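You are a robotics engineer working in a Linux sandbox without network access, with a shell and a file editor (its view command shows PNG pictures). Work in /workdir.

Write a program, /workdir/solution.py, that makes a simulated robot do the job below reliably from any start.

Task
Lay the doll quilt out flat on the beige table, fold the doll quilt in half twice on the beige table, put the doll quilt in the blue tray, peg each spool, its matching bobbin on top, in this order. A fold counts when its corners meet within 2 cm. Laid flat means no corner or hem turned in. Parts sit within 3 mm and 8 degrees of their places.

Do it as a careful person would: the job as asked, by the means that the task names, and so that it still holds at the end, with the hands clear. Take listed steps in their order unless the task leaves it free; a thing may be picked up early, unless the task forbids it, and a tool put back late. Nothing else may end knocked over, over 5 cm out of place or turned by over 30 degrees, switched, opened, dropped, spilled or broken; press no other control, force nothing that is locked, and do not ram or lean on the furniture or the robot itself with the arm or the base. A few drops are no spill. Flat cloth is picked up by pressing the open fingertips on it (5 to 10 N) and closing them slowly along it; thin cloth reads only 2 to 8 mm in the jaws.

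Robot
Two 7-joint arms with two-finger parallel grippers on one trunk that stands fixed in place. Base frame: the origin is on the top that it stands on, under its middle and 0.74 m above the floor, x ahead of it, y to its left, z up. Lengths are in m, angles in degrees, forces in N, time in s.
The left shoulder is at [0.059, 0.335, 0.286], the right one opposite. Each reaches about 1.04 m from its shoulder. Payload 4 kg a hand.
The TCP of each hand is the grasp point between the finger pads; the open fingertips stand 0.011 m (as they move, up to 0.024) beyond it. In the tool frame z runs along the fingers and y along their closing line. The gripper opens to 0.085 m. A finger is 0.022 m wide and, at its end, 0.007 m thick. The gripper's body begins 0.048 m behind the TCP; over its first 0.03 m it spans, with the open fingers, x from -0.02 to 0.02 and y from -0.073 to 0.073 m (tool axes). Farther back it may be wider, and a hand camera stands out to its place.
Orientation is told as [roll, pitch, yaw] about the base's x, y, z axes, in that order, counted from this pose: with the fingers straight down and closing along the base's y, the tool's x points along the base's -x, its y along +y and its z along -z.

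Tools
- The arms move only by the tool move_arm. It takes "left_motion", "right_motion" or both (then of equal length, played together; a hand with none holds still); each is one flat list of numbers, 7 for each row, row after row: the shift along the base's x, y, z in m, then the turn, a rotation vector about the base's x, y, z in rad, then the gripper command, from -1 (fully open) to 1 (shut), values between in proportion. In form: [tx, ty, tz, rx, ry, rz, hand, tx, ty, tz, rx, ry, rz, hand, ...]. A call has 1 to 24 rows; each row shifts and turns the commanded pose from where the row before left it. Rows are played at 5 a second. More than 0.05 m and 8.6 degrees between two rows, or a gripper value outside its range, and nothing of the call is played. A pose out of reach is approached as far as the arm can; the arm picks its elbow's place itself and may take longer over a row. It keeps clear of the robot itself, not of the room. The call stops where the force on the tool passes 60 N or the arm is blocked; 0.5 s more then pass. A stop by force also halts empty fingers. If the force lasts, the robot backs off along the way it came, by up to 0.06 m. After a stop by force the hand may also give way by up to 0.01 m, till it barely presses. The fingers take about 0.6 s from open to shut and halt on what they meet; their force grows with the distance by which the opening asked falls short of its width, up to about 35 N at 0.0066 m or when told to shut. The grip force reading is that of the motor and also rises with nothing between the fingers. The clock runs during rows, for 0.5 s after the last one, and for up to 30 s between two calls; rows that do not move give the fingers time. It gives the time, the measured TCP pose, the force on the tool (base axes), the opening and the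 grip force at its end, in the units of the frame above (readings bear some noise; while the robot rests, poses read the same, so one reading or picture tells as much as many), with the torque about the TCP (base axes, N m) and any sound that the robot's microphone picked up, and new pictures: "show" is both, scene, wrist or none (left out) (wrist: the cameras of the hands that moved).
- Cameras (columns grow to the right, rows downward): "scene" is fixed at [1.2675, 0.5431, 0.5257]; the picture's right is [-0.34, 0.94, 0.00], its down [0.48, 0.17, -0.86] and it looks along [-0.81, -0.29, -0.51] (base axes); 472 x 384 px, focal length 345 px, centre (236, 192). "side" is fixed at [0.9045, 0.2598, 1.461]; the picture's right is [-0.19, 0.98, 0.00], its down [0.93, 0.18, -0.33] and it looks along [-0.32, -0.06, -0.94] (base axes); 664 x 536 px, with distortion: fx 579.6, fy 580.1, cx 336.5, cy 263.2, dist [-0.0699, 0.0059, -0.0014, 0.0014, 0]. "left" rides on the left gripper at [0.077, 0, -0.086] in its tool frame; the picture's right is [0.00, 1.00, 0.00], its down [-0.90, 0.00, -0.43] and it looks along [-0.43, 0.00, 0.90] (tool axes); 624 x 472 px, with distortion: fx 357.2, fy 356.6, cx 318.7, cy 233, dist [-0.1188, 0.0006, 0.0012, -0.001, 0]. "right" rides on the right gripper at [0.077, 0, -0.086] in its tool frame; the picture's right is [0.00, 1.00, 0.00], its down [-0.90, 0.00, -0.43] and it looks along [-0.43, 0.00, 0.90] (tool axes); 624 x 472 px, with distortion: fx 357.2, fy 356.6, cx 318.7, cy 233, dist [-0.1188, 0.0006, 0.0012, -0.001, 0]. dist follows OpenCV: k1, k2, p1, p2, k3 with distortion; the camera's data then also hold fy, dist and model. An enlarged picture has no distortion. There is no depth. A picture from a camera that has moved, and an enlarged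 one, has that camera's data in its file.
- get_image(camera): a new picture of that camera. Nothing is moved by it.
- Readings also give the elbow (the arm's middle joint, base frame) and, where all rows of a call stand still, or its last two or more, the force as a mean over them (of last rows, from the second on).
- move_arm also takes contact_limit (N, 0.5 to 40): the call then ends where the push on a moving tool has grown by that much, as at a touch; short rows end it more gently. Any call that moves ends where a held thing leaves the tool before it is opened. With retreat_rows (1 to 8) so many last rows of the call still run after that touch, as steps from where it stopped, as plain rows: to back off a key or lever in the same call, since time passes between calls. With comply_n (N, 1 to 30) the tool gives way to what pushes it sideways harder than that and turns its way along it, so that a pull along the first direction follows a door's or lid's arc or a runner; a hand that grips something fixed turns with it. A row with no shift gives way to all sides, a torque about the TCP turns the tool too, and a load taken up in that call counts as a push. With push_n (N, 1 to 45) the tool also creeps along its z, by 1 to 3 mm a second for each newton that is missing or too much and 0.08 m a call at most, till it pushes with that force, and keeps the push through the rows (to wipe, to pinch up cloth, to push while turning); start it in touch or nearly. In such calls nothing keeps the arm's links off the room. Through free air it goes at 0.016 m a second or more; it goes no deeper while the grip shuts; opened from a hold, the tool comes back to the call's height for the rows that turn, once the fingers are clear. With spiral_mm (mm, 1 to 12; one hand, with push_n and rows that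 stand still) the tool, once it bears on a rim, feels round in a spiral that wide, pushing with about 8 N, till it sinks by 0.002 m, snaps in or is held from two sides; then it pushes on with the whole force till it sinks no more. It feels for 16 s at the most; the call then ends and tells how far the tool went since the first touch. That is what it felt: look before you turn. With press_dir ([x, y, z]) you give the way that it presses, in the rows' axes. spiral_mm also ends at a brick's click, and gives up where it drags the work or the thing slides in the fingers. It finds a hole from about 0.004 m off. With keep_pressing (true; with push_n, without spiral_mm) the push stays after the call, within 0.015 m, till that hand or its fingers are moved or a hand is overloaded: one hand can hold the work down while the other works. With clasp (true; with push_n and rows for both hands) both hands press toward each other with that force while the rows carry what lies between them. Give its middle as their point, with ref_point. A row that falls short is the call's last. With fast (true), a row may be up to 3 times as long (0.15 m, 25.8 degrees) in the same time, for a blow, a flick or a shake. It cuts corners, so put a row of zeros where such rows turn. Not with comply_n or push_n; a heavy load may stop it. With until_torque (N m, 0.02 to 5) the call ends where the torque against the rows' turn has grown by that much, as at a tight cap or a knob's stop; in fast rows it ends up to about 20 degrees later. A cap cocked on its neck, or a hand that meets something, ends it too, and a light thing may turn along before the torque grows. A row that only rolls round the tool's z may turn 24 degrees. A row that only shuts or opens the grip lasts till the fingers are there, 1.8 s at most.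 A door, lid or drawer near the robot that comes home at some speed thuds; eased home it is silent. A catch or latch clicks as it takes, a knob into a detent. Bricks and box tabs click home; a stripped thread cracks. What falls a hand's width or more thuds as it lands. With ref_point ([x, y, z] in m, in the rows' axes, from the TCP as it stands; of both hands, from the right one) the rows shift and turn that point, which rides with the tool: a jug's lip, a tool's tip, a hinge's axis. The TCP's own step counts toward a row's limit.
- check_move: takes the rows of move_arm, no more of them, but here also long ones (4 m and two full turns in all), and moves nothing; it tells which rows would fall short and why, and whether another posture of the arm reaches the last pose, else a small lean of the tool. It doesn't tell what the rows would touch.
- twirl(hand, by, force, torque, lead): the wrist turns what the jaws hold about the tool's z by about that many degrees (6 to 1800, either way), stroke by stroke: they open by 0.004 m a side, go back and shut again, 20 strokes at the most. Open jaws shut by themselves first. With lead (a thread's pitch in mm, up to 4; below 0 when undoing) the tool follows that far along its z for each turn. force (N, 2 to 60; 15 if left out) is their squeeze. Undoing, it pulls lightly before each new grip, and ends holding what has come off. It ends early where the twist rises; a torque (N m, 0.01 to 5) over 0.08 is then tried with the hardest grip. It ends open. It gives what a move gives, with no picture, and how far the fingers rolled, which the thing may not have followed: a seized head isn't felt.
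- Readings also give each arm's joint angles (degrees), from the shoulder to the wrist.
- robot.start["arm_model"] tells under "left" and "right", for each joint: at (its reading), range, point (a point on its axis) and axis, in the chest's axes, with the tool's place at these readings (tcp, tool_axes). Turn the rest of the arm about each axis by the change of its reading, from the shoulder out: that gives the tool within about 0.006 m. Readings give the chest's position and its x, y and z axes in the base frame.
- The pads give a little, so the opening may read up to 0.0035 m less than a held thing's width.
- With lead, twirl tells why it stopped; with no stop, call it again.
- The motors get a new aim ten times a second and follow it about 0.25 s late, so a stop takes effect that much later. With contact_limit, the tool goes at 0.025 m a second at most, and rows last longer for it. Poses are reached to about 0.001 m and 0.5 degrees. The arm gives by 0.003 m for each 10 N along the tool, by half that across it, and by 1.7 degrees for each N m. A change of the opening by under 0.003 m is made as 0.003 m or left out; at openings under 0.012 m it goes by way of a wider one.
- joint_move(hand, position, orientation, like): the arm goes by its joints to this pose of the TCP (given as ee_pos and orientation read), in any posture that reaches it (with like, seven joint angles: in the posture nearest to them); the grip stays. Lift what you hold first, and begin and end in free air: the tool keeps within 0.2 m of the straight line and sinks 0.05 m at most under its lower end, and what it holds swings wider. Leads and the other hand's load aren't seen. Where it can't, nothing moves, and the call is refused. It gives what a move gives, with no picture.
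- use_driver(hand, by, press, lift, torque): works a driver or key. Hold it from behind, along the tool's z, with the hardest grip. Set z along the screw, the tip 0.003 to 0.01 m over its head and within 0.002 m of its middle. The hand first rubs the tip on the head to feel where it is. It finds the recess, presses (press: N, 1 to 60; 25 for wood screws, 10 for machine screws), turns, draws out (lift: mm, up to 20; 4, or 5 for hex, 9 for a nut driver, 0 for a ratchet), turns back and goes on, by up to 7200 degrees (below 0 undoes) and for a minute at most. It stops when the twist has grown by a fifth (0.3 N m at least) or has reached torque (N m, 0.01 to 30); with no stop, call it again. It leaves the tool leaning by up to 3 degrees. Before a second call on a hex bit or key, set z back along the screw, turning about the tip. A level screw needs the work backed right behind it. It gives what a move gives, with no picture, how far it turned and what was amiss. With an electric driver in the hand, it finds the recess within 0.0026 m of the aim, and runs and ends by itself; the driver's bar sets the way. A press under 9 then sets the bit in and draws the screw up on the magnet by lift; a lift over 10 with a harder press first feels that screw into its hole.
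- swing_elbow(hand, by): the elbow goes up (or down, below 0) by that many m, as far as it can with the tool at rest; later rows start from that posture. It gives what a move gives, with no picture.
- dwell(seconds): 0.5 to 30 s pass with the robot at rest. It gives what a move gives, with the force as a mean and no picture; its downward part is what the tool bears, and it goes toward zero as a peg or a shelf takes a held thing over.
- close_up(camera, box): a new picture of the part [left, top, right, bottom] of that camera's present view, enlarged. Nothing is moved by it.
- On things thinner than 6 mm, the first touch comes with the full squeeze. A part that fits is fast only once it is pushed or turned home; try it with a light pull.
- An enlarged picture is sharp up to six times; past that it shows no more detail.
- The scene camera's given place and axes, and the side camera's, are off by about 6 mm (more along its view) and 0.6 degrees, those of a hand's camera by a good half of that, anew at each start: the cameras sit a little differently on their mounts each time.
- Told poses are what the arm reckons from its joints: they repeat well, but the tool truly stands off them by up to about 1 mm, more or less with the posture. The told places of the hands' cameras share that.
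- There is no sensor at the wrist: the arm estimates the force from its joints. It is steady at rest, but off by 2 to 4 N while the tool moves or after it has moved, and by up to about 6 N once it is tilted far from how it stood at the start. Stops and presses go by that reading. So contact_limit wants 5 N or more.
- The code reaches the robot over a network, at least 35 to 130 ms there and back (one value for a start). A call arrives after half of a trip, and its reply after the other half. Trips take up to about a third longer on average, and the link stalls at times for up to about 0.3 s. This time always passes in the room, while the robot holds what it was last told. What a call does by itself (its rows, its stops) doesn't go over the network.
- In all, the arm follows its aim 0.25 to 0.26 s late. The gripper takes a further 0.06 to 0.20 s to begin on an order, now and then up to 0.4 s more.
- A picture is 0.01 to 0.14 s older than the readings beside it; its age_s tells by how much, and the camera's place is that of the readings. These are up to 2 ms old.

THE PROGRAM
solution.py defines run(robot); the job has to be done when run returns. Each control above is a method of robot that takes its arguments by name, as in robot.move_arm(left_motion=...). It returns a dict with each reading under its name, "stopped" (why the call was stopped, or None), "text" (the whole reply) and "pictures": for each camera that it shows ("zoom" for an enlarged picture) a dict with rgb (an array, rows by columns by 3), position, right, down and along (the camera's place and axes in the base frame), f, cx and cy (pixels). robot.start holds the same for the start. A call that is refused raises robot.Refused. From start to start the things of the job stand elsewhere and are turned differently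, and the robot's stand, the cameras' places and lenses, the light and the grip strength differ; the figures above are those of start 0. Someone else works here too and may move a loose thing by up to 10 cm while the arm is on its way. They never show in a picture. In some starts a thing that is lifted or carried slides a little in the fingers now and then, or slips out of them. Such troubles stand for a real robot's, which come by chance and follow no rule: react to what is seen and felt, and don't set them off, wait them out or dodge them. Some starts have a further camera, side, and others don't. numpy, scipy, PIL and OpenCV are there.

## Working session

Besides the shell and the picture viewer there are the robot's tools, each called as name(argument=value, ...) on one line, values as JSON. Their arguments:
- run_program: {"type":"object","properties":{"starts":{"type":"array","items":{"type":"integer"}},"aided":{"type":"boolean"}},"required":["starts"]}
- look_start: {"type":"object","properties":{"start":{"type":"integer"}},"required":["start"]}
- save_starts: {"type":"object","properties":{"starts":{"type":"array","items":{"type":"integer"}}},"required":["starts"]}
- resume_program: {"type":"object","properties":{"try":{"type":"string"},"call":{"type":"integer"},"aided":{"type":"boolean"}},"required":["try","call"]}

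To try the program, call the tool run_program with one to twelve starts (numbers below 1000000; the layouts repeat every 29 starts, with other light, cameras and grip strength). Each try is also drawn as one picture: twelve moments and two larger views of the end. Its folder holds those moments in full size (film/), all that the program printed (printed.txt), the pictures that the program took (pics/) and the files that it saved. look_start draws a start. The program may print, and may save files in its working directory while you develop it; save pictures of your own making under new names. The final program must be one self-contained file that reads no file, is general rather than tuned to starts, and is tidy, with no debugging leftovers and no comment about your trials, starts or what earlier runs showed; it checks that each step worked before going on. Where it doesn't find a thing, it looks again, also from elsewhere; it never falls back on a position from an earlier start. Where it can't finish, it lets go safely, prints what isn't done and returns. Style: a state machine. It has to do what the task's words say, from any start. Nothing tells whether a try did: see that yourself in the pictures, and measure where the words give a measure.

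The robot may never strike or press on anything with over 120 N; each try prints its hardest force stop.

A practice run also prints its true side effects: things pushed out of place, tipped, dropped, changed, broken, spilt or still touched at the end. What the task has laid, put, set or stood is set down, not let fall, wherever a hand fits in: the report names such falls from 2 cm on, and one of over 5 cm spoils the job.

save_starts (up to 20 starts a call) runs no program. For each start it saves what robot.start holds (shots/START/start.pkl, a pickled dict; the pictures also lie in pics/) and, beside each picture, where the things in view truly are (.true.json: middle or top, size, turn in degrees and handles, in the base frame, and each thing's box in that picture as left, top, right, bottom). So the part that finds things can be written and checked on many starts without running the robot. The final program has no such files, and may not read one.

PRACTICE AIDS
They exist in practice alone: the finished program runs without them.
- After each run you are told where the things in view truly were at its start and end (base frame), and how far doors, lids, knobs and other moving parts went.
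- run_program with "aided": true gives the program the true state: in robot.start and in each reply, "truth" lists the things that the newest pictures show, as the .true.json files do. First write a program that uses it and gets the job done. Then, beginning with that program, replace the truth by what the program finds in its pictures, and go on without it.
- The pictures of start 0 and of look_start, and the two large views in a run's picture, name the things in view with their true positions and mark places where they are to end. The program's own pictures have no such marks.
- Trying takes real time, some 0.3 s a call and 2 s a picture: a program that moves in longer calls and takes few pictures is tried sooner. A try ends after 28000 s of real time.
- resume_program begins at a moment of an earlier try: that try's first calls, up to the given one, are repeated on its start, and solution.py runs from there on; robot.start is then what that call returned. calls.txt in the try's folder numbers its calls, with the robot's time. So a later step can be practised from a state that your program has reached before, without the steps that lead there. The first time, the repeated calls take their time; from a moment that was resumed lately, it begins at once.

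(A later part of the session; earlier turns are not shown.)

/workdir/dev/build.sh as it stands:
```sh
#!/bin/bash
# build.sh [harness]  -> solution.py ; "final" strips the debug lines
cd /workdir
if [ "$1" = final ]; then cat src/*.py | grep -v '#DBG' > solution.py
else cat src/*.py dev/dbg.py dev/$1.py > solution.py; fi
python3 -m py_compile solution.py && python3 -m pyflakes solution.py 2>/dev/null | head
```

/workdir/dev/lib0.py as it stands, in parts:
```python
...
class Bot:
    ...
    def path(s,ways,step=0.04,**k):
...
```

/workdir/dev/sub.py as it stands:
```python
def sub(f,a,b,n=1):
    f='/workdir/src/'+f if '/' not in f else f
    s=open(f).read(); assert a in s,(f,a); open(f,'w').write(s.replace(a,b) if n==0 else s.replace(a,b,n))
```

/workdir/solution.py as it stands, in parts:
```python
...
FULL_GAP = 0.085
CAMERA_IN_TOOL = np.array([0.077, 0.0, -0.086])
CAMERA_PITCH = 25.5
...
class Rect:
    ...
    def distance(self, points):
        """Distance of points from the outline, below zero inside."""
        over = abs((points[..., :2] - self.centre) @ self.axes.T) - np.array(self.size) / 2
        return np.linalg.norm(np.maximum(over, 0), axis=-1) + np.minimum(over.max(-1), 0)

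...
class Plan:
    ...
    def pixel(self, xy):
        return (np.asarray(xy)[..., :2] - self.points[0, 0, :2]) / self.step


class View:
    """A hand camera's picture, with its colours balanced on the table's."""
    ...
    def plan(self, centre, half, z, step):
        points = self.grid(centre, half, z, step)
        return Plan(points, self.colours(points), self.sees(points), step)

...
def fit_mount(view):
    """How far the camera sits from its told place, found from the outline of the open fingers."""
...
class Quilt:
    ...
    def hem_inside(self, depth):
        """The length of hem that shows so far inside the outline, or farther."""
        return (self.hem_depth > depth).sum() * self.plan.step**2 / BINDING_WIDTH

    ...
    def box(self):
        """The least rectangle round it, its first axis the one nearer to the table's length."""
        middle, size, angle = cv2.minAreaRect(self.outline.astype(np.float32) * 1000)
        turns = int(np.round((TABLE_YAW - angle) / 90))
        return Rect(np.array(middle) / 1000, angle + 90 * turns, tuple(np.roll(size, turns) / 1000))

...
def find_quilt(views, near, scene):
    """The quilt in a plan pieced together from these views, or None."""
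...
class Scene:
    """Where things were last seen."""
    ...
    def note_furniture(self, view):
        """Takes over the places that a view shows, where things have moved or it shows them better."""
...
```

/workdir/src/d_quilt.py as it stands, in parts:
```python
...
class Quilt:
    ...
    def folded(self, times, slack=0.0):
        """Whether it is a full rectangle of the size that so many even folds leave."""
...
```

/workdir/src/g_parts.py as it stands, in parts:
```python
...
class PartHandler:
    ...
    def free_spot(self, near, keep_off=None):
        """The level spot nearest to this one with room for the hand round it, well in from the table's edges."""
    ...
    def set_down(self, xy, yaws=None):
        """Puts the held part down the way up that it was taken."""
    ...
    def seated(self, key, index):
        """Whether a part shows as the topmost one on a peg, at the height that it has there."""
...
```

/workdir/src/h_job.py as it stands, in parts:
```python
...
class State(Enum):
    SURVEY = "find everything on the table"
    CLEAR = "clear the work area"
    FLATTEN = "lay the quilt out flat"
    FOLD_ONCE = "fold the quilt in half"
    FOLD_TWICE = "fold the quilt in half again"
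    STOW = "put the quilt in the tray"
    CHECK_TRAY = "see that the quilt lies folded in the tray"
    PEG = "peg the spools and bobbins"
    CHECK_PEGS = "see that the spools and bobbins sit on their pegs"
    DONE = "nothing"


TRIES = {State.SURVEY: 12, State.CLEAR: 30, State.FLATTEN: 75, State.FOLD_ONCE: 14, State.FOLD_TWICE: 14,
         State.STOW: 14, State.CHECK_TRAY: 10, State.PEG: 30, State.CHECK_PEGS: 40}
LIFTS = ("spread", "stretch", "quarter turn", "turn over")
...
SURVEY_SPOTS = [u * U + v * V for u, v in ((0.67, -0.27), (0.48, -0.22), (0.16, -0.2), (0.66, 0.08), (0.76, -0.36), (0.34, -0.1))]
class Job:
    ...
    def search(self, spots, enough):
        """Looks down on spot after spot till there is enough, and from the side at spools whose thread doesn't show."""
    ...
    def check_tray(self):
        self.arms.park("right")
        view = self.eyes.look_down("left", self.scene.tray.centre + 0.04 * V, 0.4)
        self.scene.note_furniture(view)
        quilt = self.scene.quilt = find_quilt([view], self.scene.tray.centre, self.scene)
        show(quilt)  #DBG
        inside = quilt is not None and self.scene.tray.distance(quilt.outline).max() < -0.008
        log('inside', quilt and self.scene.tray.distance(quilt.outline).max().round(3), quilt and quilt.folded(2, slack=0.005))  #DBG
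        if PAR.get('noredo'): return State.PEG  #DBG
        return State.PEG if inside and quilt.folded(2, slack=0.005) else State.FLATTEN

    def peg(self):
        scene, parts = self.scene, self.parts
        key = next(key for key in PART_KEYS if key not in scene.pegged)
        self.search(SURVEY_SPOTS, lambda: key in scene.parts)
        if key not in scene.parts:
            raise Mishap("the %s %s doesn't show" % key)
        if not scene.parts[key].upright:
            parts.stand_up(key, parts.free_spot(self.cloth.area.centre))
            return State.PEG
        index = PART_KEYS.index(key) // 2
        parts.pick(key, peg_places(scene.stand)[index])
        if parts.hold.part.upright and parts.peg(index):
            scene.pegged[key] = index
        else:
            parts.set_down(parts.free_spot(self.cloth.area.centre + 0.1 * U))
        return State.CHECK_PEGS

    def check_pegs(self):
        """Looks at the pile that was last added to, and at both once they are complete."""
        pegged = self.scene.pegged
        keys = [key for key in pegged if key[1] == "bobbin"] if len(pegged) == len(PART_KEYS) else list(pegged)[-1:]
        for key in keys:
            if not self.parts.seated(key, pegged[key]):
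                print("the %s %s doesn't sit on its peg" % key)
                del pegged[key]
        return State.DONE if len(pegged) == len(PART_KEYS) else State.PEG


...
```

View /tmp/m.png

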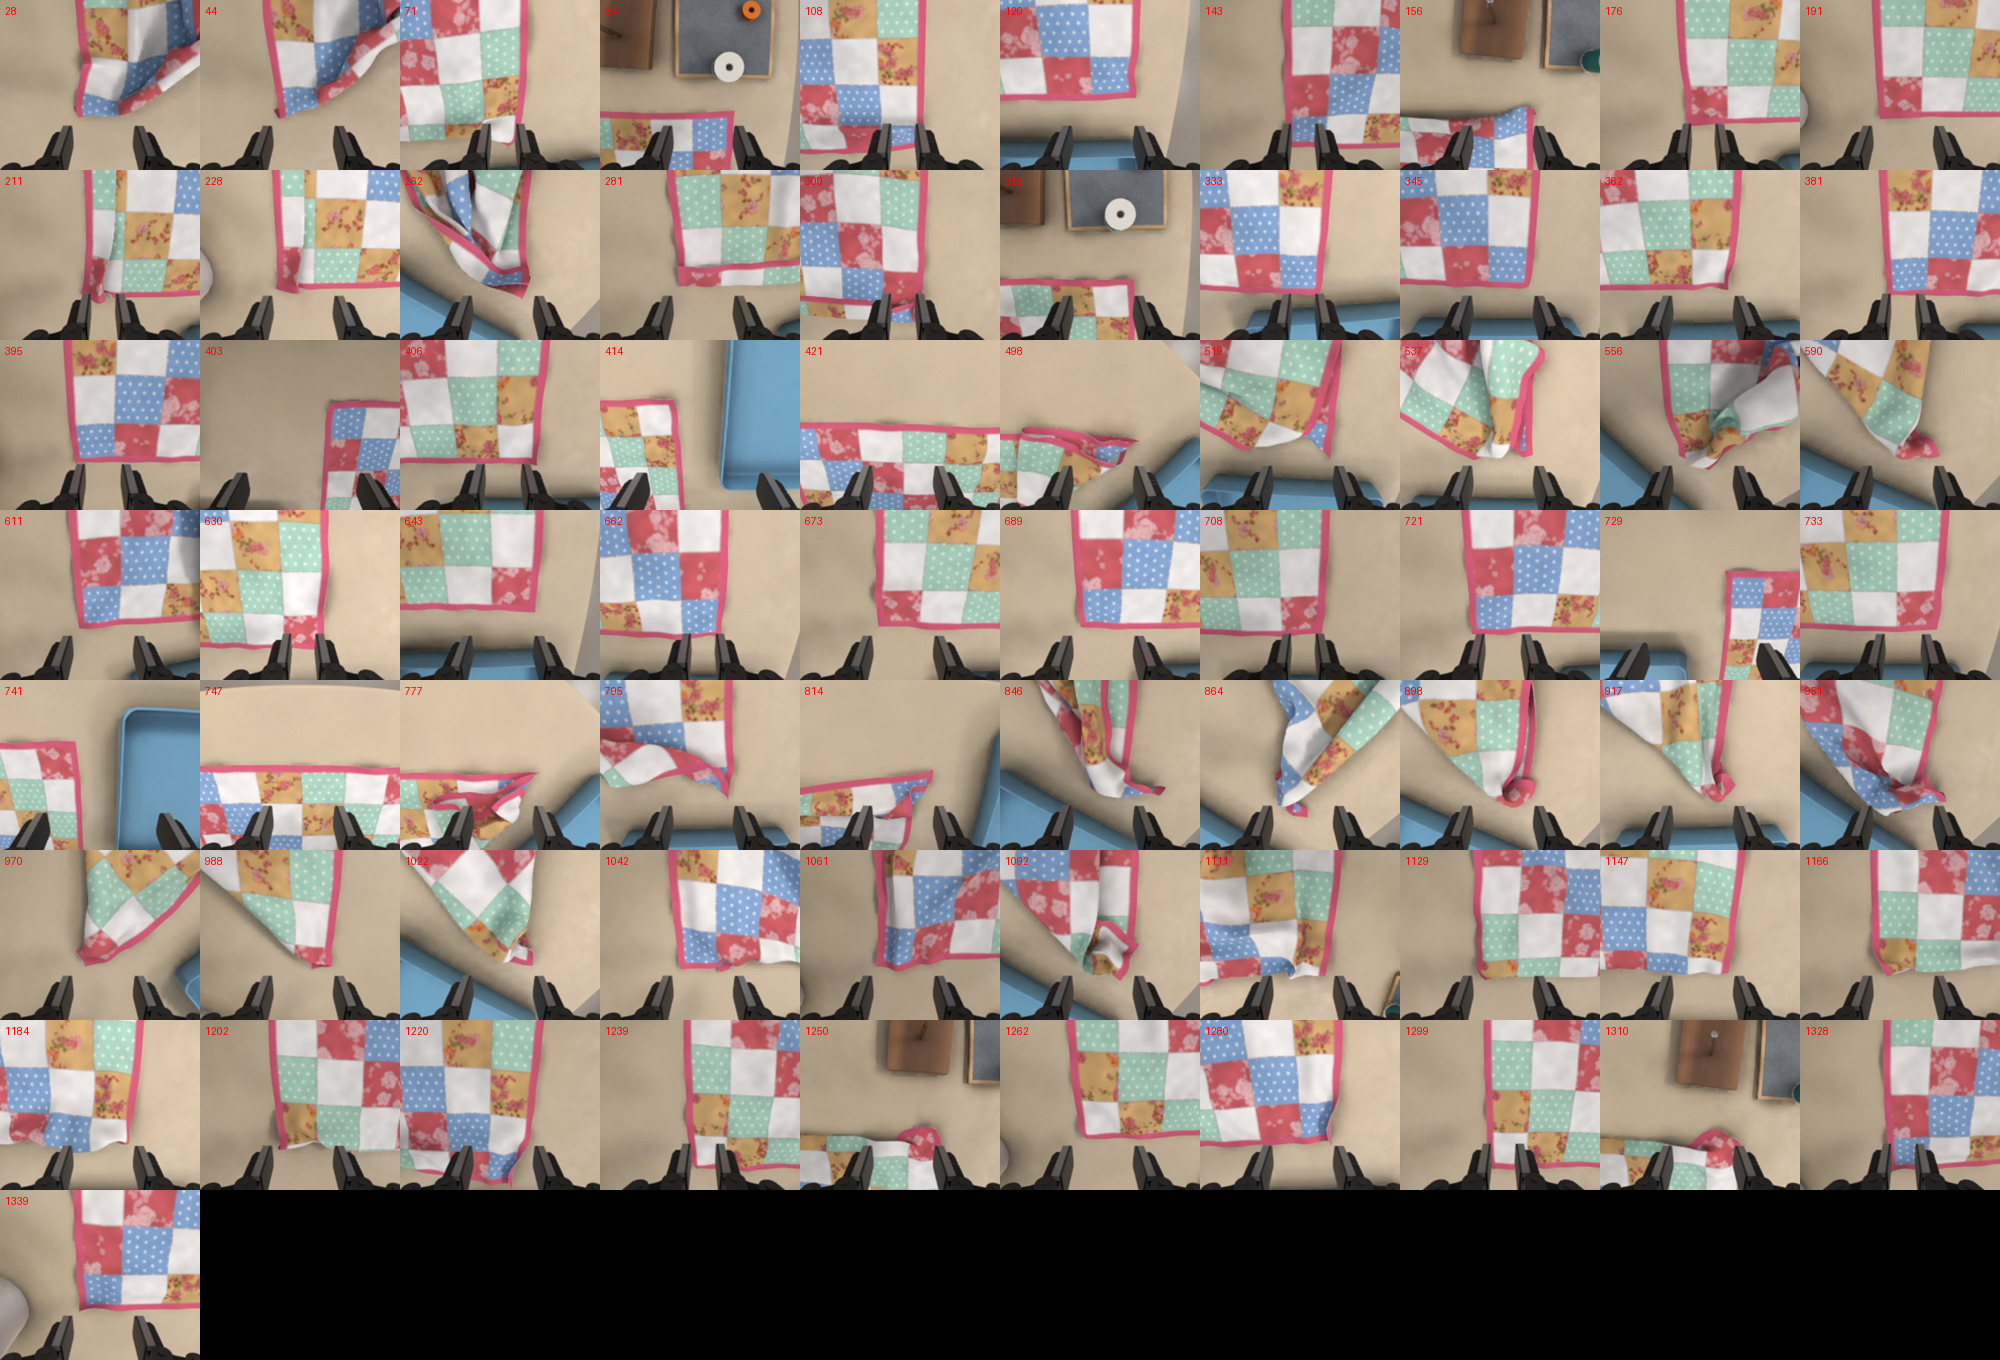

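```bash
cd /workdir; python3 - <<'E'
from PIL import Image, ImageDraw
names='418_right 433_right 435_right 441_right 443_right 452_right 454_right 456_right 462_right 464_right 476_left 478_left 481_left 493_right 744_right 758_right 760_right 763_left 774_right 792_right'.split()
W,H=400,303
m=Image.new('RGB',(W*5,H*4))
for i,n in enumerate(names):
    im=Image.open(f'runs/087_start121/pics/{n}.png').convert('RGB').resize((W,H))
    ImageDraw.Draw(im).text((5,5),n,fill='red')
    m.paste(im,(i%5*W,i//5*H))
m.save('/tmp/m.png')
E
sed -n 415,480p runs/087_start121/calls.txt | cut -c1-150; sed -n 742,765p runs/087_start121/calls.txt | cut -c1-150; grep -n "def folded" -A28 src/d_quilt.py
```

```text
415 790.8 s move_arm
416 793.0 s move_arm
417 795.9 s move_arm
418 799.3 s move_arm
419 802.9 s move_arm
420 804.2 s move_arm
421 806.0 s move_arm
422 809.8 s move_arm
423 814.8 s move_arm
424 814.9 s get_image
425 820.5 s move_arm
426 820.6 s get_image
427 827.1 s move_arm
428 829.3 s move_arm
429 829.4 s get_image
430 830.5 s move_arm
431 831.9 s move_arm
432 833.6 s move_arm
433 839.2 s move_arm
434 841.4 s move_arm
435 846.2 s move_arm
436 848.1 s move_arm
437 850.0 s move_arm
438 853.9 s move_arm
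439 857.0 s move_arm
440 857.2 s get_image
441 859.3 s move_arm
442 859.5 s get_image
443 864.0 s move_arm
444 864.1 s get_image
445 864.2 s get_image
446 865.3 s move_arm
447 866.9 s move_arm
448 869.4 s move_arm
449 871.4 s move_arm
450 874.6 s move_arm
451 876.2 s move_arm
452 880.8 s move_arm
453 882.6 s move_arm
454 884.0 s move_arm
455 885.5 s move_arm
456 886.7 s move_arm
457 889.3 s move_arm
458 893.1 s move_arm
459 896.5 s move_arm
460 896.7 s get_image
461 898.9 s move_arm
462 899.0 s get_image
463 904.0 s move_arm
464 904.1 s get_image
465 904.2 s get_image
466 906.0 s move_arm
467 907.6 s move_arm
468 909.4 s move_arm
469 910.7 s move_arm
470 914.5 s move_arm
471 916.6 s move_arm
472 921.2 s move_arm
473 924.0 s move_arm
474 925.3 s move_arm
475 926.7 s move_arm
476 928.0 s move_arm
477 930.5 s move_arm
478 934.1 s move_arm
479 936.0 s move_arm
480 936.1 s get_image
742 1453.6 s move_arm
743 1455.0 s move_arm
744 1456.2 s move_arm
745 1458.8 s move_arm
746 1461.6 s move_arm
747 1463.5 s move_arm
748 1463.6 s get_image
749 1468.7 s move_arm
750 1468.8 s get_image
751 1469.0 s get_image
752 1470.1 s move_arm
753 1472.0 s move_arm
754 1474.1 s move_arm
755 1476.1 s move_arm
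756 1480.3 s move_arm
757 1482.3 s move_arm
758 1486.8 s move_arm
759 1488.7 s move_arm
760 1490.2 s move_arm
761 1491.6 s move_arm
762 1493.6 s move_arm
763 1495.8 s move_arm
764 1498.8 s move_arm
765 1502.4 s move_arm
158:    def folded(self, times, slack=0.0):
159-        """Whether it is a full rectangle of the size that so many even folds leave."""
160-        long, short = sorted(self.box.size, reverse=True)
161-        half = QUILT_SIDE / 2
162-        longest, shortest = (QUILT_SIDE + 0.0078, half + 0.009) if times == 1 else (half + 0.018, half + 0.009)
163-        slack += PAR.get('slack', 0.0)  #DBG
164-        return bool(longest - 0.03 - slack < long < longest + slack and half - 0.014 - slack < short < shortest + slack
165-                    and self.area > (0.88 - 4 * slack) * long * short and self.hem_inside(0.016 + slack) < 0.055)
166-
167-    def drift(self, view, xy, slid=(0.0, 0.0), most=0.013):
168-        """How far the cloth round xy lies from where this plan has it once it is slid so far, by a closer view.
169-
170-        None if the view doesn't show the same cloth there.
171-        """
172-        close = view.plan(xy + slid, 0.05, QUILT_TOP, 0.001)
173-        before = sample(self.plan.rgb, self.plan.pixel(View.grid(xy, 0.051 + most, QUILT_TOP, 0.001)))
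174-        before, now = (cv2.GaussianBlur(chroma(rgb), (0, 0), 1.5) for rgb in (before, close.rgb))
175-        seen = morph(close.seen, cv2.MORPH_ERODE, 3)
176-        misfit = cv2.matchTemplate(before, now, cv2.TM_SQDIFF, mask=seen.astype(np.uint8)) / max(seen.sum(), 1)
177-        misfit = cv2.resize(misfit, None, fx=5, fy=5, interpolation=cv2.INTER_CUBIC)
178-        least, _, pixel, _ = cv2.minMaxLoc(misfit)
179-        drift = ((misfit.shape[0] - 1) / 2 - np.array(pixel)) * 0.0002
180-        log('drift', drift.round(4), round(least / now[seen].var(0).sum(), 2))  #DBG
181-        return drift if least < 0.45 * now[seen].var(0).sum() and abs(drift).max() < most else None
182-
183-    def still_at(self, view, xy):
184-        """Whether a closer view has cloth and bare table round xy about where this plan has."""
185-        close = view.plan(xy, 0.05, QUILT_TOP, 0.002)
186-        return (cloth_like(close.rgb) == self.covers(close.points))[close.seen].mean() > 0.6
```

View /tmp/m.png

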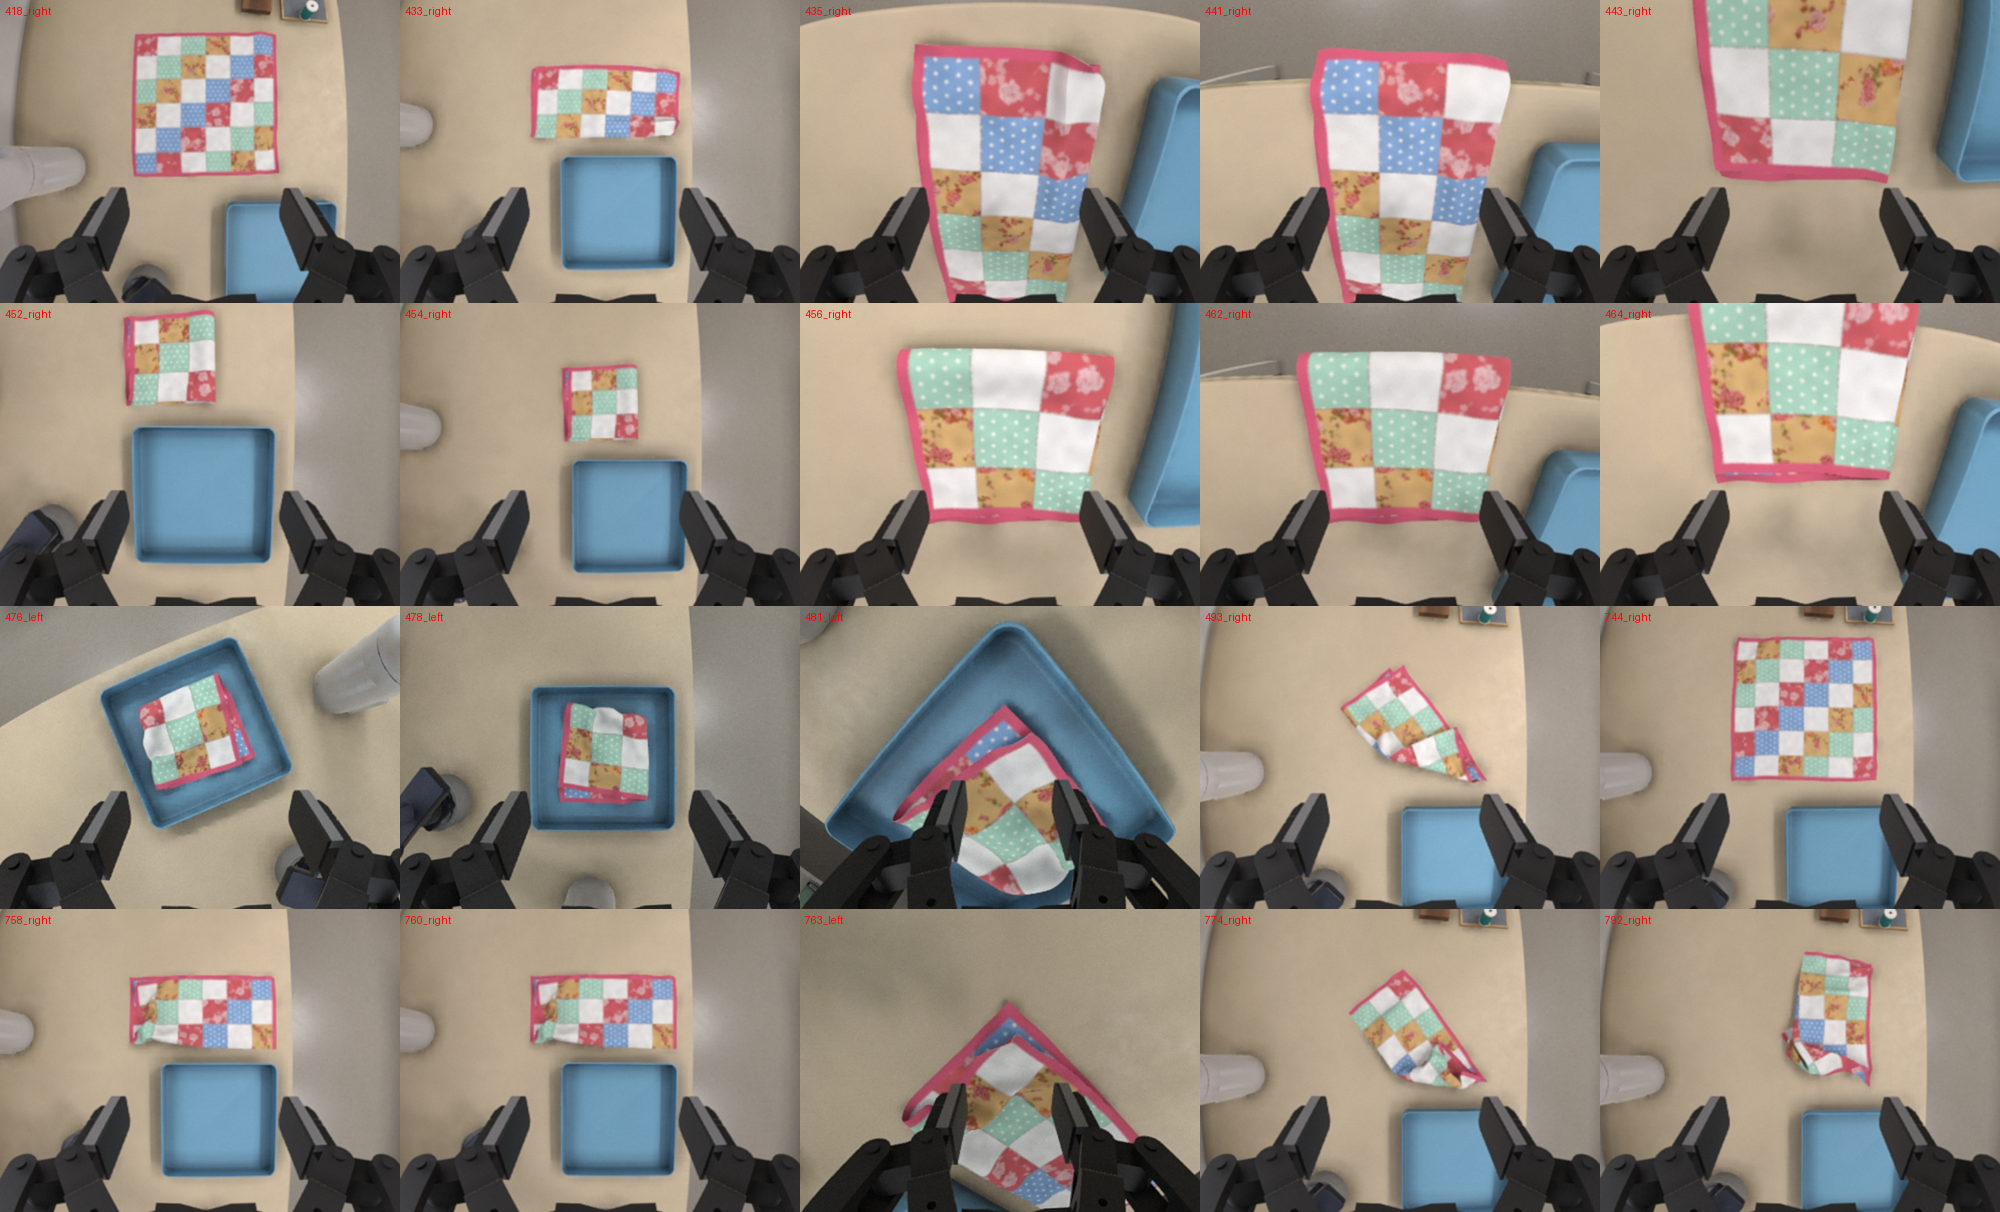

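```bash
cd /workdir; cp -r src bak/src_087; python3 - <<'E'
exec(open('dev/sub.py').read())
f='src/h_job.py'
import os
s=open(f).read()
def rep(a,b):
    global s
    assert s.count(a)==1,(a,s.count(a)); s=s.replace(a,b)
rep('''    PEG = "peg the spools and bobbins"
''','''    FIND_STAND = "find the peg stand afresh"
    PEG = "peg the spools and bobbins"
''')
rep('State.CHECK_TRAY: 10, State.PEG: 30,','State.CHECK_TRAY: 10, State.FIND_STAND: 30, State.PEG: 30,')
rep('''        return State.PEG if inside and quilt.folded(2, slack=0.005) else State.FLATTEN
''','''        return State.FIND_STAND if inside and quilt.folded(2, slack=0.005) else State.FLATTEN

    def find_stand(self):
        """Looks from high up where the stand was, and then elsewhere, since it may have been moved."""
        scene, last = self.scene, self.scene.stand
        scene.seen_from["stand"] = np.inf
        self.search([last.centre - 0.04 * U] + SURVEY_SPOTS, lambda: scene.stand is not last)
        return State.CHECK_PEGS
''')
rep('''            scene.pegged[key] = index
        else:
            parts.set_down(parts.free_spot(self.cloth.area.centre + 0.1 * U))
        return State.CHECK_PEGS
''','''            scene.pegged[key] = index
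            return State.CHECK_PEGS
        parts.set_down(parts.free_spot(self.cloth.area.centre + 0.1 * U))
        return State.FIND_STAND
''')
rep('''            if not self.parts.seated(key, pegged[key]):
                print(''','''            if self.parts.seated(key, pegged[key]):
                continue
            self.find_stand()
            if not self.parts.seated(key, pegged[key]):
                print(''')
open(f,'w').write(s)
E
cat dev/summ2.py | head -40; cat runs/087_start120/pics/000_left.json; ls runs/087_start120; grep -n "CAMERA_IN_TOOL\|CAMERA_PITCH\|^TABLE_YAW\|^U, V\|^QUILT_" src/a_core.py src/d_quilt.py; sed -n 1,157p src/d_quilt.py; sed -n 187,260p src/d_quilt.py
```

```text
import json,glob,pickle,numpy as np
for s in range(32):
    d=pickle.load(open(f'shots/{s}/start.pkl','rb'))
    T={}
    for f in glob.glob(f'shots/{s}/pics/*.true.json'):
        for t in json.load(open(f))['things']: T[t['name']]=t
    o=f"{s} {'side' if 'side' in d['pictures'] else '----'} "
    for n,t in T.items():
        if n in('basket',): continue
        if n=='beige table':
            if t['top']!=[0.172,0.082,0.0] : o+=str(t)
            continue
        c=t['centre']
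        if s>=18 or t.get('tilt'): o+=f" {''.join(w[0] for w in n.split())}({c[0]:.2f},{c[1]:.2f},{c[2]:.3f}{' T'+str(t['tilt']) if t.get('tilt') else ''})"
    print(o,len(T))
{"position": [0.3509, 0.4591, 0.4158], "right": [-0.0024, 1.0, -0.0003], "down": [0.9028, 0.0023, 0.4301], "along": [0.4301, 0.0007, -0.9028], "f": 357.2, "cx": 318.7, "cy": 233.0, "fy": 356.6, "dist": [-0.1188, 0.0006, 0.0012, -0.001, 0], "model": "radial", "age_s": 0.022}calls.txt
film
film.png
pics
printed.txt
solution.py
src/a_core.py:24:CAMERA_IN_TOOL = np.array([0.077, 0.0, -0.086])
src/a_core.py:25:CAMERA_PITCH = 25.5
src/a_core.py:30:TABLE_YAW = 45.0
src/d_quilt.py:5:QUILT_SIDE, QUILT_TOP = 0.335, 0.003


# ---------------------------------------------------------------------------- the quilt's shape

QUILT_SIDE, QUILT_TOP = 0.335, 0.003
OUTLINE_STEP = 0.002
CORNER_GAP, CURL = 0.011, 0.011
BINDING_WIDTH = 0.007
PATCH_HUE_GAP = 6.0


@dataclass
class Edge:
    """A nearly straight stretch of the outline, running counterclockwise, and the share of it that is hem."""
    points: np.ndarray
    hem: float

    @property
    def length(self):
        return norm(self.points[-1] - self.points[0])

    @property
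    def inward(self):
        return across(unit(self.points[-1] - self.points[0]))

    @property
    def depths(self):
        """How far inside the straight line between its ends each of its points lies."""
        return (self.points - self.points[0]) @ self.inward

    def spots(self, first, last):
        """Its points so far from its first end and so far from its last."""
        walked = (self.points - self.points[0]) @ -across(self.inward)
        return [self.points[abs(walked - distance).argmin()] for distance in (first, self.length - last)]


class Quilt:
    """The quilt as seen from above: its outline, which parts of that are hem, and its long edges."""

    def __init__(self, plan, mask, binding):
        self.plan, self.mask, self.binding = plan, mask, binding
        self.area = mask.sum() * plan.step**2
        self.share = self.area / QUILT_SIDE**2
        self.centre = plan.points[mask][:, :2].mean(0)
        contours, _ = cv2.findContours(mask.astype(np.uint8), cv2.RETR_EXTERNAL, cv2.CHAIN_APPROX_NONE)
        rim = ndimage.gaussian_filter1d(plan.xy(max(contours, key=len)[::-1, 0]), 1.5, axis=0, mode="wrap")
        walked = np.r_[0, np.cumsum(np.linalg.norm(np.diff(rim, axis=0), axis=1))]
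        self.outline = np.stack([np.interp(np.arange(0, walked[-1], OUTLINE_STEP), walked, c) for c in rim.T], 1)
        ahead, behind = (self.direction(*span) for span in ((0, 8), (-8, 0)))
        self.turn = np.degrees(np.angle(ahead / behind))
        inward = self.direction(-3, 3) * 1j
        self.inward = np.c_[inward.real, inward.imag]
        self.hidden = self.outline[~self.probe(plan.seen, -0.007)]
        bound = np.sum([self.probe(binding, depth) for depth in np.arange(0.001, 0.0075, 0.001)], 0) > 1
        self.is_hem = ndimage.median_filter(bound & self.probe(plan.seen, -0.007), 7, mode="wrap")
        self.edges = self.straight_edges()
        self.hem_depth = morph(binding, cv2.MORPH_OPEN, 1) * ndimage.distance_transform_edt(mask) * plan.step

    def direction(self, start, end):
        """The outline's direction between two offsets from each of its points, as complex numbers."""
        chord = (np.roll(self.outline, -end, 0) - np.roll(self.outline, -start, 0)) @ [1, 1j] + 1e-9
        return chord / abs(chord)

    def probe(self, mask, depth):
        return sample(mask.astype(np.float32), self.plan.pixel(self.outline + depth * self.inward)) > 0.5

    def inward_at(self, index):
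        """The direction from a point of the outline toward the bulk of the cloth near it."""
        near = self.plan.points[self.mask][:, :2] - self.outline[index]
        return unit(near[np.linalg.norm(near, axis=1) < 0.045].mean(0))

    def covers(self, xy):
        return sample(self.mask.astype(np.float32), self.plan.pixel(xy)) > 0.5

    def straight_edges(self):
        """The long edges that run between the bends of its convex hull."""
        count = len(self.outline)
        hull = cv2.approxPolyDP(cv2.convexHull(self.outline.astype(np.float32)), 0.006, True)[:, 0]
        bends = np.sort(cKDTree(self.outline).query(hull)[1])
        runs = [np.arange(first, first + (last - first) % count + 1) % count
                for step in (1, 2, 3) for first, last in zip(bends, np.roll(bends, -step))]
        edges = [Edge(self.outline[run], self.is_hem[run].mean()) for run in runs]
        return [edge for edge in edges if edge.length > 0.23 - 0.05 * edge.hem and edge.depths.min() > -0.018]

    def sticks_out(self, edge):
        """Whether the edge lies alone near one of its ends, another layer's hem showing a little way inside."""
        depths = np.arange(0.013, 0.1, 0.001)
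        for spot in edge.spots(0.045, 0.045):
            hems = depths[sample(self.hem_depth.astype(np.float32), self.plan.pixel(spot + depths[:, None] * edge.inward)) > 0.012]
            if len(hems) and hems[-1] > 0.022:
                return True
        return False

    def hem_inside(self, depth):
        """The length of hem that shows so far inside the outline, or farther."""
        return (self.hem_depth > depth).sum() * self.plan.step**2 / BINDING_WIDTH

    def tucked(self, outward):
        """Whether the hem is missing from much of the side that faces this way."""
        side = self.is_hem[self.inward @ outward < -0.8]
        return side.sum() < 0.76 * len(side)

    @property
    def sides_tucked(self):
        return self.tucked(U) or self.tucked(-U)

    @property
    def sides_in(self):
        """Whether one of the hems that run across the table is turned in or pleated."""
        return self.box.size[0] < QUILT_SIDE - 0.013 or self.sides_tucked

    @property
    def dog_ear(self):
        """The corner that the cloth falls shortest of, the direction from there inward, and by how much."""
        corner = self.corners[self.corner_gaps.argmax()]
        return corner, unit(self.centre - corner), self.corner_gaps.max()

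    @property
    def dog_ear_shows(self):
        """Whether that corner stands up or lies on top, rather than under."""
        corner, inward, gap = self.dog_ear
        line = corner + np.arange(0, 2 * gap + 0.01, 0.001)[:, None] * inward
        return (sample(self.binding.astype(np.float32), self.plan.pixel(line)) > 0.5).sum() > 2

    @property
    def box(self):
        """The least rectangle round it, its first axis the one nearer to the table's length."""
        middle, size, angle = cv2.minAreaRect(self.outline.astype(np.float32) * 1000)
        turns = int(np.round((TABLE_YAW - angle) / 90))
        return Rect(np.array(middle) / 1000, angle + 90 * turns, tuple(np.roll(size, turns) / 1000))

    @property
    def corners(self):
        """Where its sides, drawn on straight, meet near each corner of its box; counterclockwise."""
        box, corners = self.box, []
        for signs in np.array([[1, 1], [-1, 1], [-1, -1], [1, -1]]):
            inset = np.array(box.size) / 2 - signs * ((self.outline - box.centre) @ box.axes.T)
            sides = [inset[(inset[:, k] < 0.03) & (abs(inset[:, 1 - k] - 0.06) < 0.022), k] for k in (0, 1)]
            inset = [np.median(side) if len(side) else 0.03 for side in sides]
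            corners.append(box.centre + signs * (np.array(box.size) / 2 - inset) @ box.axes)
        return np.array(corners)

    @property
    def corner_gaps(self):
        """By how much the cloth falls short of each corner."""
        return np.where(self.covers(self.corners), 0.0, cKDTree(self.outline).query(self.corners)[0])

    def lies_out(self, slack):
        """Whether all four hems show, with their corners, and are at most so much short of their full length."""
        sides = np.linalg.norm(self.corners - np.roll(self.corners, 1, 0), axis=1)
        return bool(sides.min() > QUILT_SIDE - slack and self.share > 1 - 3.5 * slack and self.is_hem.mean() > 0.965
                    and self.corner_gaps.max() < CORNER_GAP)

    @property
    def flat(self):
        return self.lies_out(0.013)



def cloth_like(rgb):
    return np.linalg.norm(chroma(rgb) - chroma(TABLE_RGB), axis=-1) > 0.03


def binding_like(rgb):
    hue, saturation, _ = hsv(rgb)
    return (abs(wrap(hue + 13)) < 9.5) & (saturation > 0.38)


def corner_gap(view, corner, hems):
    """By how much the cloth falls short of a corner in a close view; hems are the directions of its two sides."""
    plan = view.plan(corner, 0.11, QUILT_TOP, 0.001)
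    binding = morph(binding_like(cv2.GaussianBlur(plan.rgb, (0, 0), 1.0)) & plan.seen, cv2.MORPH_OPEN, 1)
    places = (plan.points[binding][:, :2] - corner) @ np.transpose(hems)
    sides = [places[(places[:, k] < 0.03) & (abs(places[:, 1 - k] - 0.065) < 0.02), k] for k in (0, 1)]
    if min(map(len, sides)) < 40:
        raise Mishap("a corner of the quilt doesn't show")
    return np.sort((places - [np.percentile(side, 10) for side in sides]).sum(1))[3] / np.sqrt(2)


def find_quilt(views, near, scene):
    """The quilt in a plan pieced together from these views, or None."""
    points = View.grid(near, 0.4, QUILT_TOP, 0.001)
    plan = Plan(points, np.zeros(points.shape, np.float32), np.zeros(points.shape[:2], bool), 0.001)
    other = np.zeros_like(plan.seen)
    for view in views:
        new = view.sees(points) & ~plan.seen
        rgb = view.colours(points)
        plan.rgb[new] = rgb[new]
        plan.seen |= new
        other[new] = scene.shows_things(view, points[new], cv2.GaussianBlur(rgb, (0, 0), 1.5)[new])
    rgb = cv2.GaussianBlur(plan.rgb, (0, 0), 1.0)
    usable = morph(plan.seen, cv2.MORPH_ERODE, 2) & on_table(points, 0.004) & ~other
    binding = binding_like(rgb) & usable
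    cloth = ndimage.binary_fill_holes(morph(cloth_like(rgb) & usable, cv2.MORPH_CLOSE, 2))
    labels, count = ndimage.label(morph(cloth, cv2.MORPH_OPEN, 2))
    votes = np.bincount(labels[binding], minlength=count + 2)[1:]
    if votes.max() < 150:
        return None
    return Quilt(plan, morph(labels == 1 + votes.argmax(), cv2.MORPH_ERODE, 2), binding)
```

```bash
cd /workdir; dev/build.sh final; cat > dev/tray.py <<'E'
import sys,glob,json,os
exec(open('/workdir/solution.py').read())
from PIL import Image, ImageDraw
def load(f,mount=None,cast=None):
    p=json.load(open(f[:-4]+'.json')); p['rgb']=np.array(Image.open(f).convert('RGB'))
    r,d,a=(np.array(p[k]) for k in('right','down','along'))
    c,s=np.cos(np.radians(CAMERA_PITCH)),np.sin(np.radians(CAMERA_PITCH))
    tool=np.c_[-c*d-s*a,r,-s*d+c*a]
    v=View(p,np.array(p['position'])-tool@CAMERA_IN_TOOL,tool,FULL_GAP,np.zeros(3),cast)
    v.mount=fit_mount(v) if mount is None else mount
    return v
if __name__=='__main__':
  out=[]
  for d in sorted(glob.glob('/workdir/runs/'+sys.argv[1]+'_start*')):
    fs=sorted(glob.glob(d+'/pics/*_left.png'),key=lambda f:int(os.path.basename(f).split('_')[0]))
    v0=load(fs[1]); n=0
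    for f in fs[8:]:
        p=json.load(open(f[:-4]+'.json'))
        if abs(p['position'][2]-0.4)>0.008 or np.dot(p['position'][:2],U)>0.35: continue
        v=load(f,v0.mount,v0.cast); sc=Scene(); sc.note_furniture(v)
        if sc.tray is None: continue
        q=find_quilt([v],sc.tray.centre,sc)
        if q is None or sc.tray.distance(q.centre)>0: continue
        l,s=sorted(q.box.size,reverse=True)
        print(d[-3:],os.path.basename(f),'%.0f %.0f fill %.3f'%(l*1e3,s*1e3,q.area/l/s),'hem',[round(q.hem_inside(x),3) for x in(.012,.014,.016,.018,.021)],q.folded(2,.005),flush=True)
        c=q.plan.pixel(q.centre).astype(int)
        im=Image.fromarray(np.clip(q.plan.rgb[c[1]-135:c[1]+135,c[0]-135:c[0]+135],0,255).astype(np.uint8)).rotate(q.box.angle,Image.BICUBIC).crop((25,25,245,245)).resize((330,330),Image.BICUBIC)
        ImageDraw.Draw(im).text((2,2),d[-3:]+' '+os.path.basename(f),fill='yellow'); im.save('/tmp/tr_%s_%s'%(d[-3:],os.path.basename(f)))
E
rm -f /tmp/tr_*; (timeout 100 python3 dev/tray.py 086 > /tmp/t86.txt 2>&1 &  timeout 100 python3 dev/tray.py 087 > /tmp/t87.txt 2>&1; wait); cat /tmp/t86.txt /tmp/t87.txt; python3 - <<'E'
from PIL import Image
import glob
fs=sorted(glob.glob('/tmp/tr_*'))
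m=Image.new('RGB',(330*6,330*((len(fs)+5)//6)))
for i,f in enumerate(fs): m.paste(Image.open(f),(i%6*330,i//6*330))
m.save('/tmp/m.png')
E
grep -h "inside" -B3 runs/086_start104/printed.txt | cut -c1-260 | tail -12
```

```text
100 161_left.png 173 172 fill 0.920 hem [np.float64(0.05), np.float64(0.005), np.float64(0.0), np.float64(0.0), np.float64(0.0)] True
101 308_left.png 175 173 fill 0.972 hem [np.float64(0.044), np.float64(0.008), np.float64(0.0), np.float64(0.0), np.float64(0.0)] True
102 214_left.png 176 173 fill 0.968 hem [np.float64(0.041), np.float64(0.004), np.float64(0.0), np.float64(0.0), np.float64(0.0)] True
103 249_left.png 176 174 fill 0.967 hem [np.float64(0.067), np.float64(0.012), np.float64(0.0), np.float64(0.0), np.float64(0.0)] True
104 274_left.png 172 140 fill 0.934 hem [np.float64(0.025), np.float64(0.006), np.float64(0.0), np.float64(0.0), np.float64(0.0)] False
104 513_left.png 179 174 fill 0.952 hem [np.float64(0.211), np.float64(0.121), np.float64(0.074), np.float64(0.049), np.float64(0.023)] True
105 178_left.png 174 171 fill 0.979 hem [np.float64(0.057), np.float64(0.014), np.float64(0.0), np.float64(0.0), np.float64(0.0)] True
106 242_left.png 175 175 fill 0.967 hem [np.float64(0.019), np.float64(0.001), np.float64(0.0), np.float64(0.0), np.float64(0.0)] True
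108 339_left.png 180 167 fill 0.935 hem [np.float64(0.13), np.float64(0.052), np.float64(0.013), np.float64(0.0), np.float64(0.0)] True
109 169_left.png 174 174 fill 0.978 hem [np.float64(0.052), np.float64(0.018), np.float64(0.004), np.float64(0.0), np.float64(0.0)] True
110 189_left.png 176 171 fill 0.960 hem [np.float64(0.07), np.float64(0.016), np.float64(0.002), np.float64(0.0), np.float64(0.0)] True
111 245_left.png 180 171 fill 0.941 hem [np.float64(0.045), np.float64(0.009), np.float64(0.002), np.float64(0.0), np.float64(0.0)] True
112 318_left.png 184 161 fill 0.933 hem [np.float64(0.009), np.float64(0.0), np.float64(0.0), np.float64(0.0), np.float64(0.0)] True
113 212_left.png 176 173 fill 0.935 hem [np.float64(0.186), np.float64(0.14), np.float64(0.118), np.float64(0.093), np.float64(0.059)] False
113 440_left.png 185 174 fill 0.905 hem [np.float64(0.042), np.float64(0.004), np.float64(0.0), np.float64(0.0), np.float64(0.0)] True
114 197_left.png 173 171 fill 0.928 hem [np.float64(0.04), np.float64(0.013), np.float64(0.0), np.float64(0.0), np.float64(0.0)] True
115 160_left.png 174 173 fill 0.973 hem [np.float64(0.084), np.float64(0.022), np.float64(0.004), np.float64(0.0), np.float64(0.0)] True
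116 292_left.png 177 174 fill 0.965 hem [np.float64(0.062), np.float64(0.015), np.float64(0.001), np.float64(0.0), np.float64(0.0)] True
117 160_left.png 172 171 fill 0.980 hem [np.float64(0.079), np.float64(0.014), np.float64(0.0), np.float64(0.0), np.float64(0.0)] True
118 667_left.png 174 173 fill 0.973 hem [np.float64(0.067), np.float64(0.015), np.float64(0.0), np.float64(0.0), np.float64(0.0)] True
119 157_left.png 174 174 fill 0.968 hem [np.float64(0.063), np.float64(0.007), np.float64(0.0), np.float64(0.0), np.float64(0.0)] True
120 176_left.png 174 169 fill 0.902 hem [np.float64(0.223), np.float64(0.152), np.float64(0.09), np.float64(0.037), np.float64(0.009)] True
121 476_left.png 183 166 fill 0.904 hem [np.float64(0.149), np.float64(0.13), np.float64(0.118), np.float64(0.104), np.float64(0.075)] False
122 281_left.png 177 171 fill 0.971 hem [np.float64(0.045), np.float64(0.01), np.float64(0.001), np.float64(0.0), np.float64(0.0)] True
123 278_left.png 174 171 fill 0.965 hem [np.float64(0.092), np.float64(0.022), np.float64(0.002), np.float64(0.0), np.float64(0.0)] True
```

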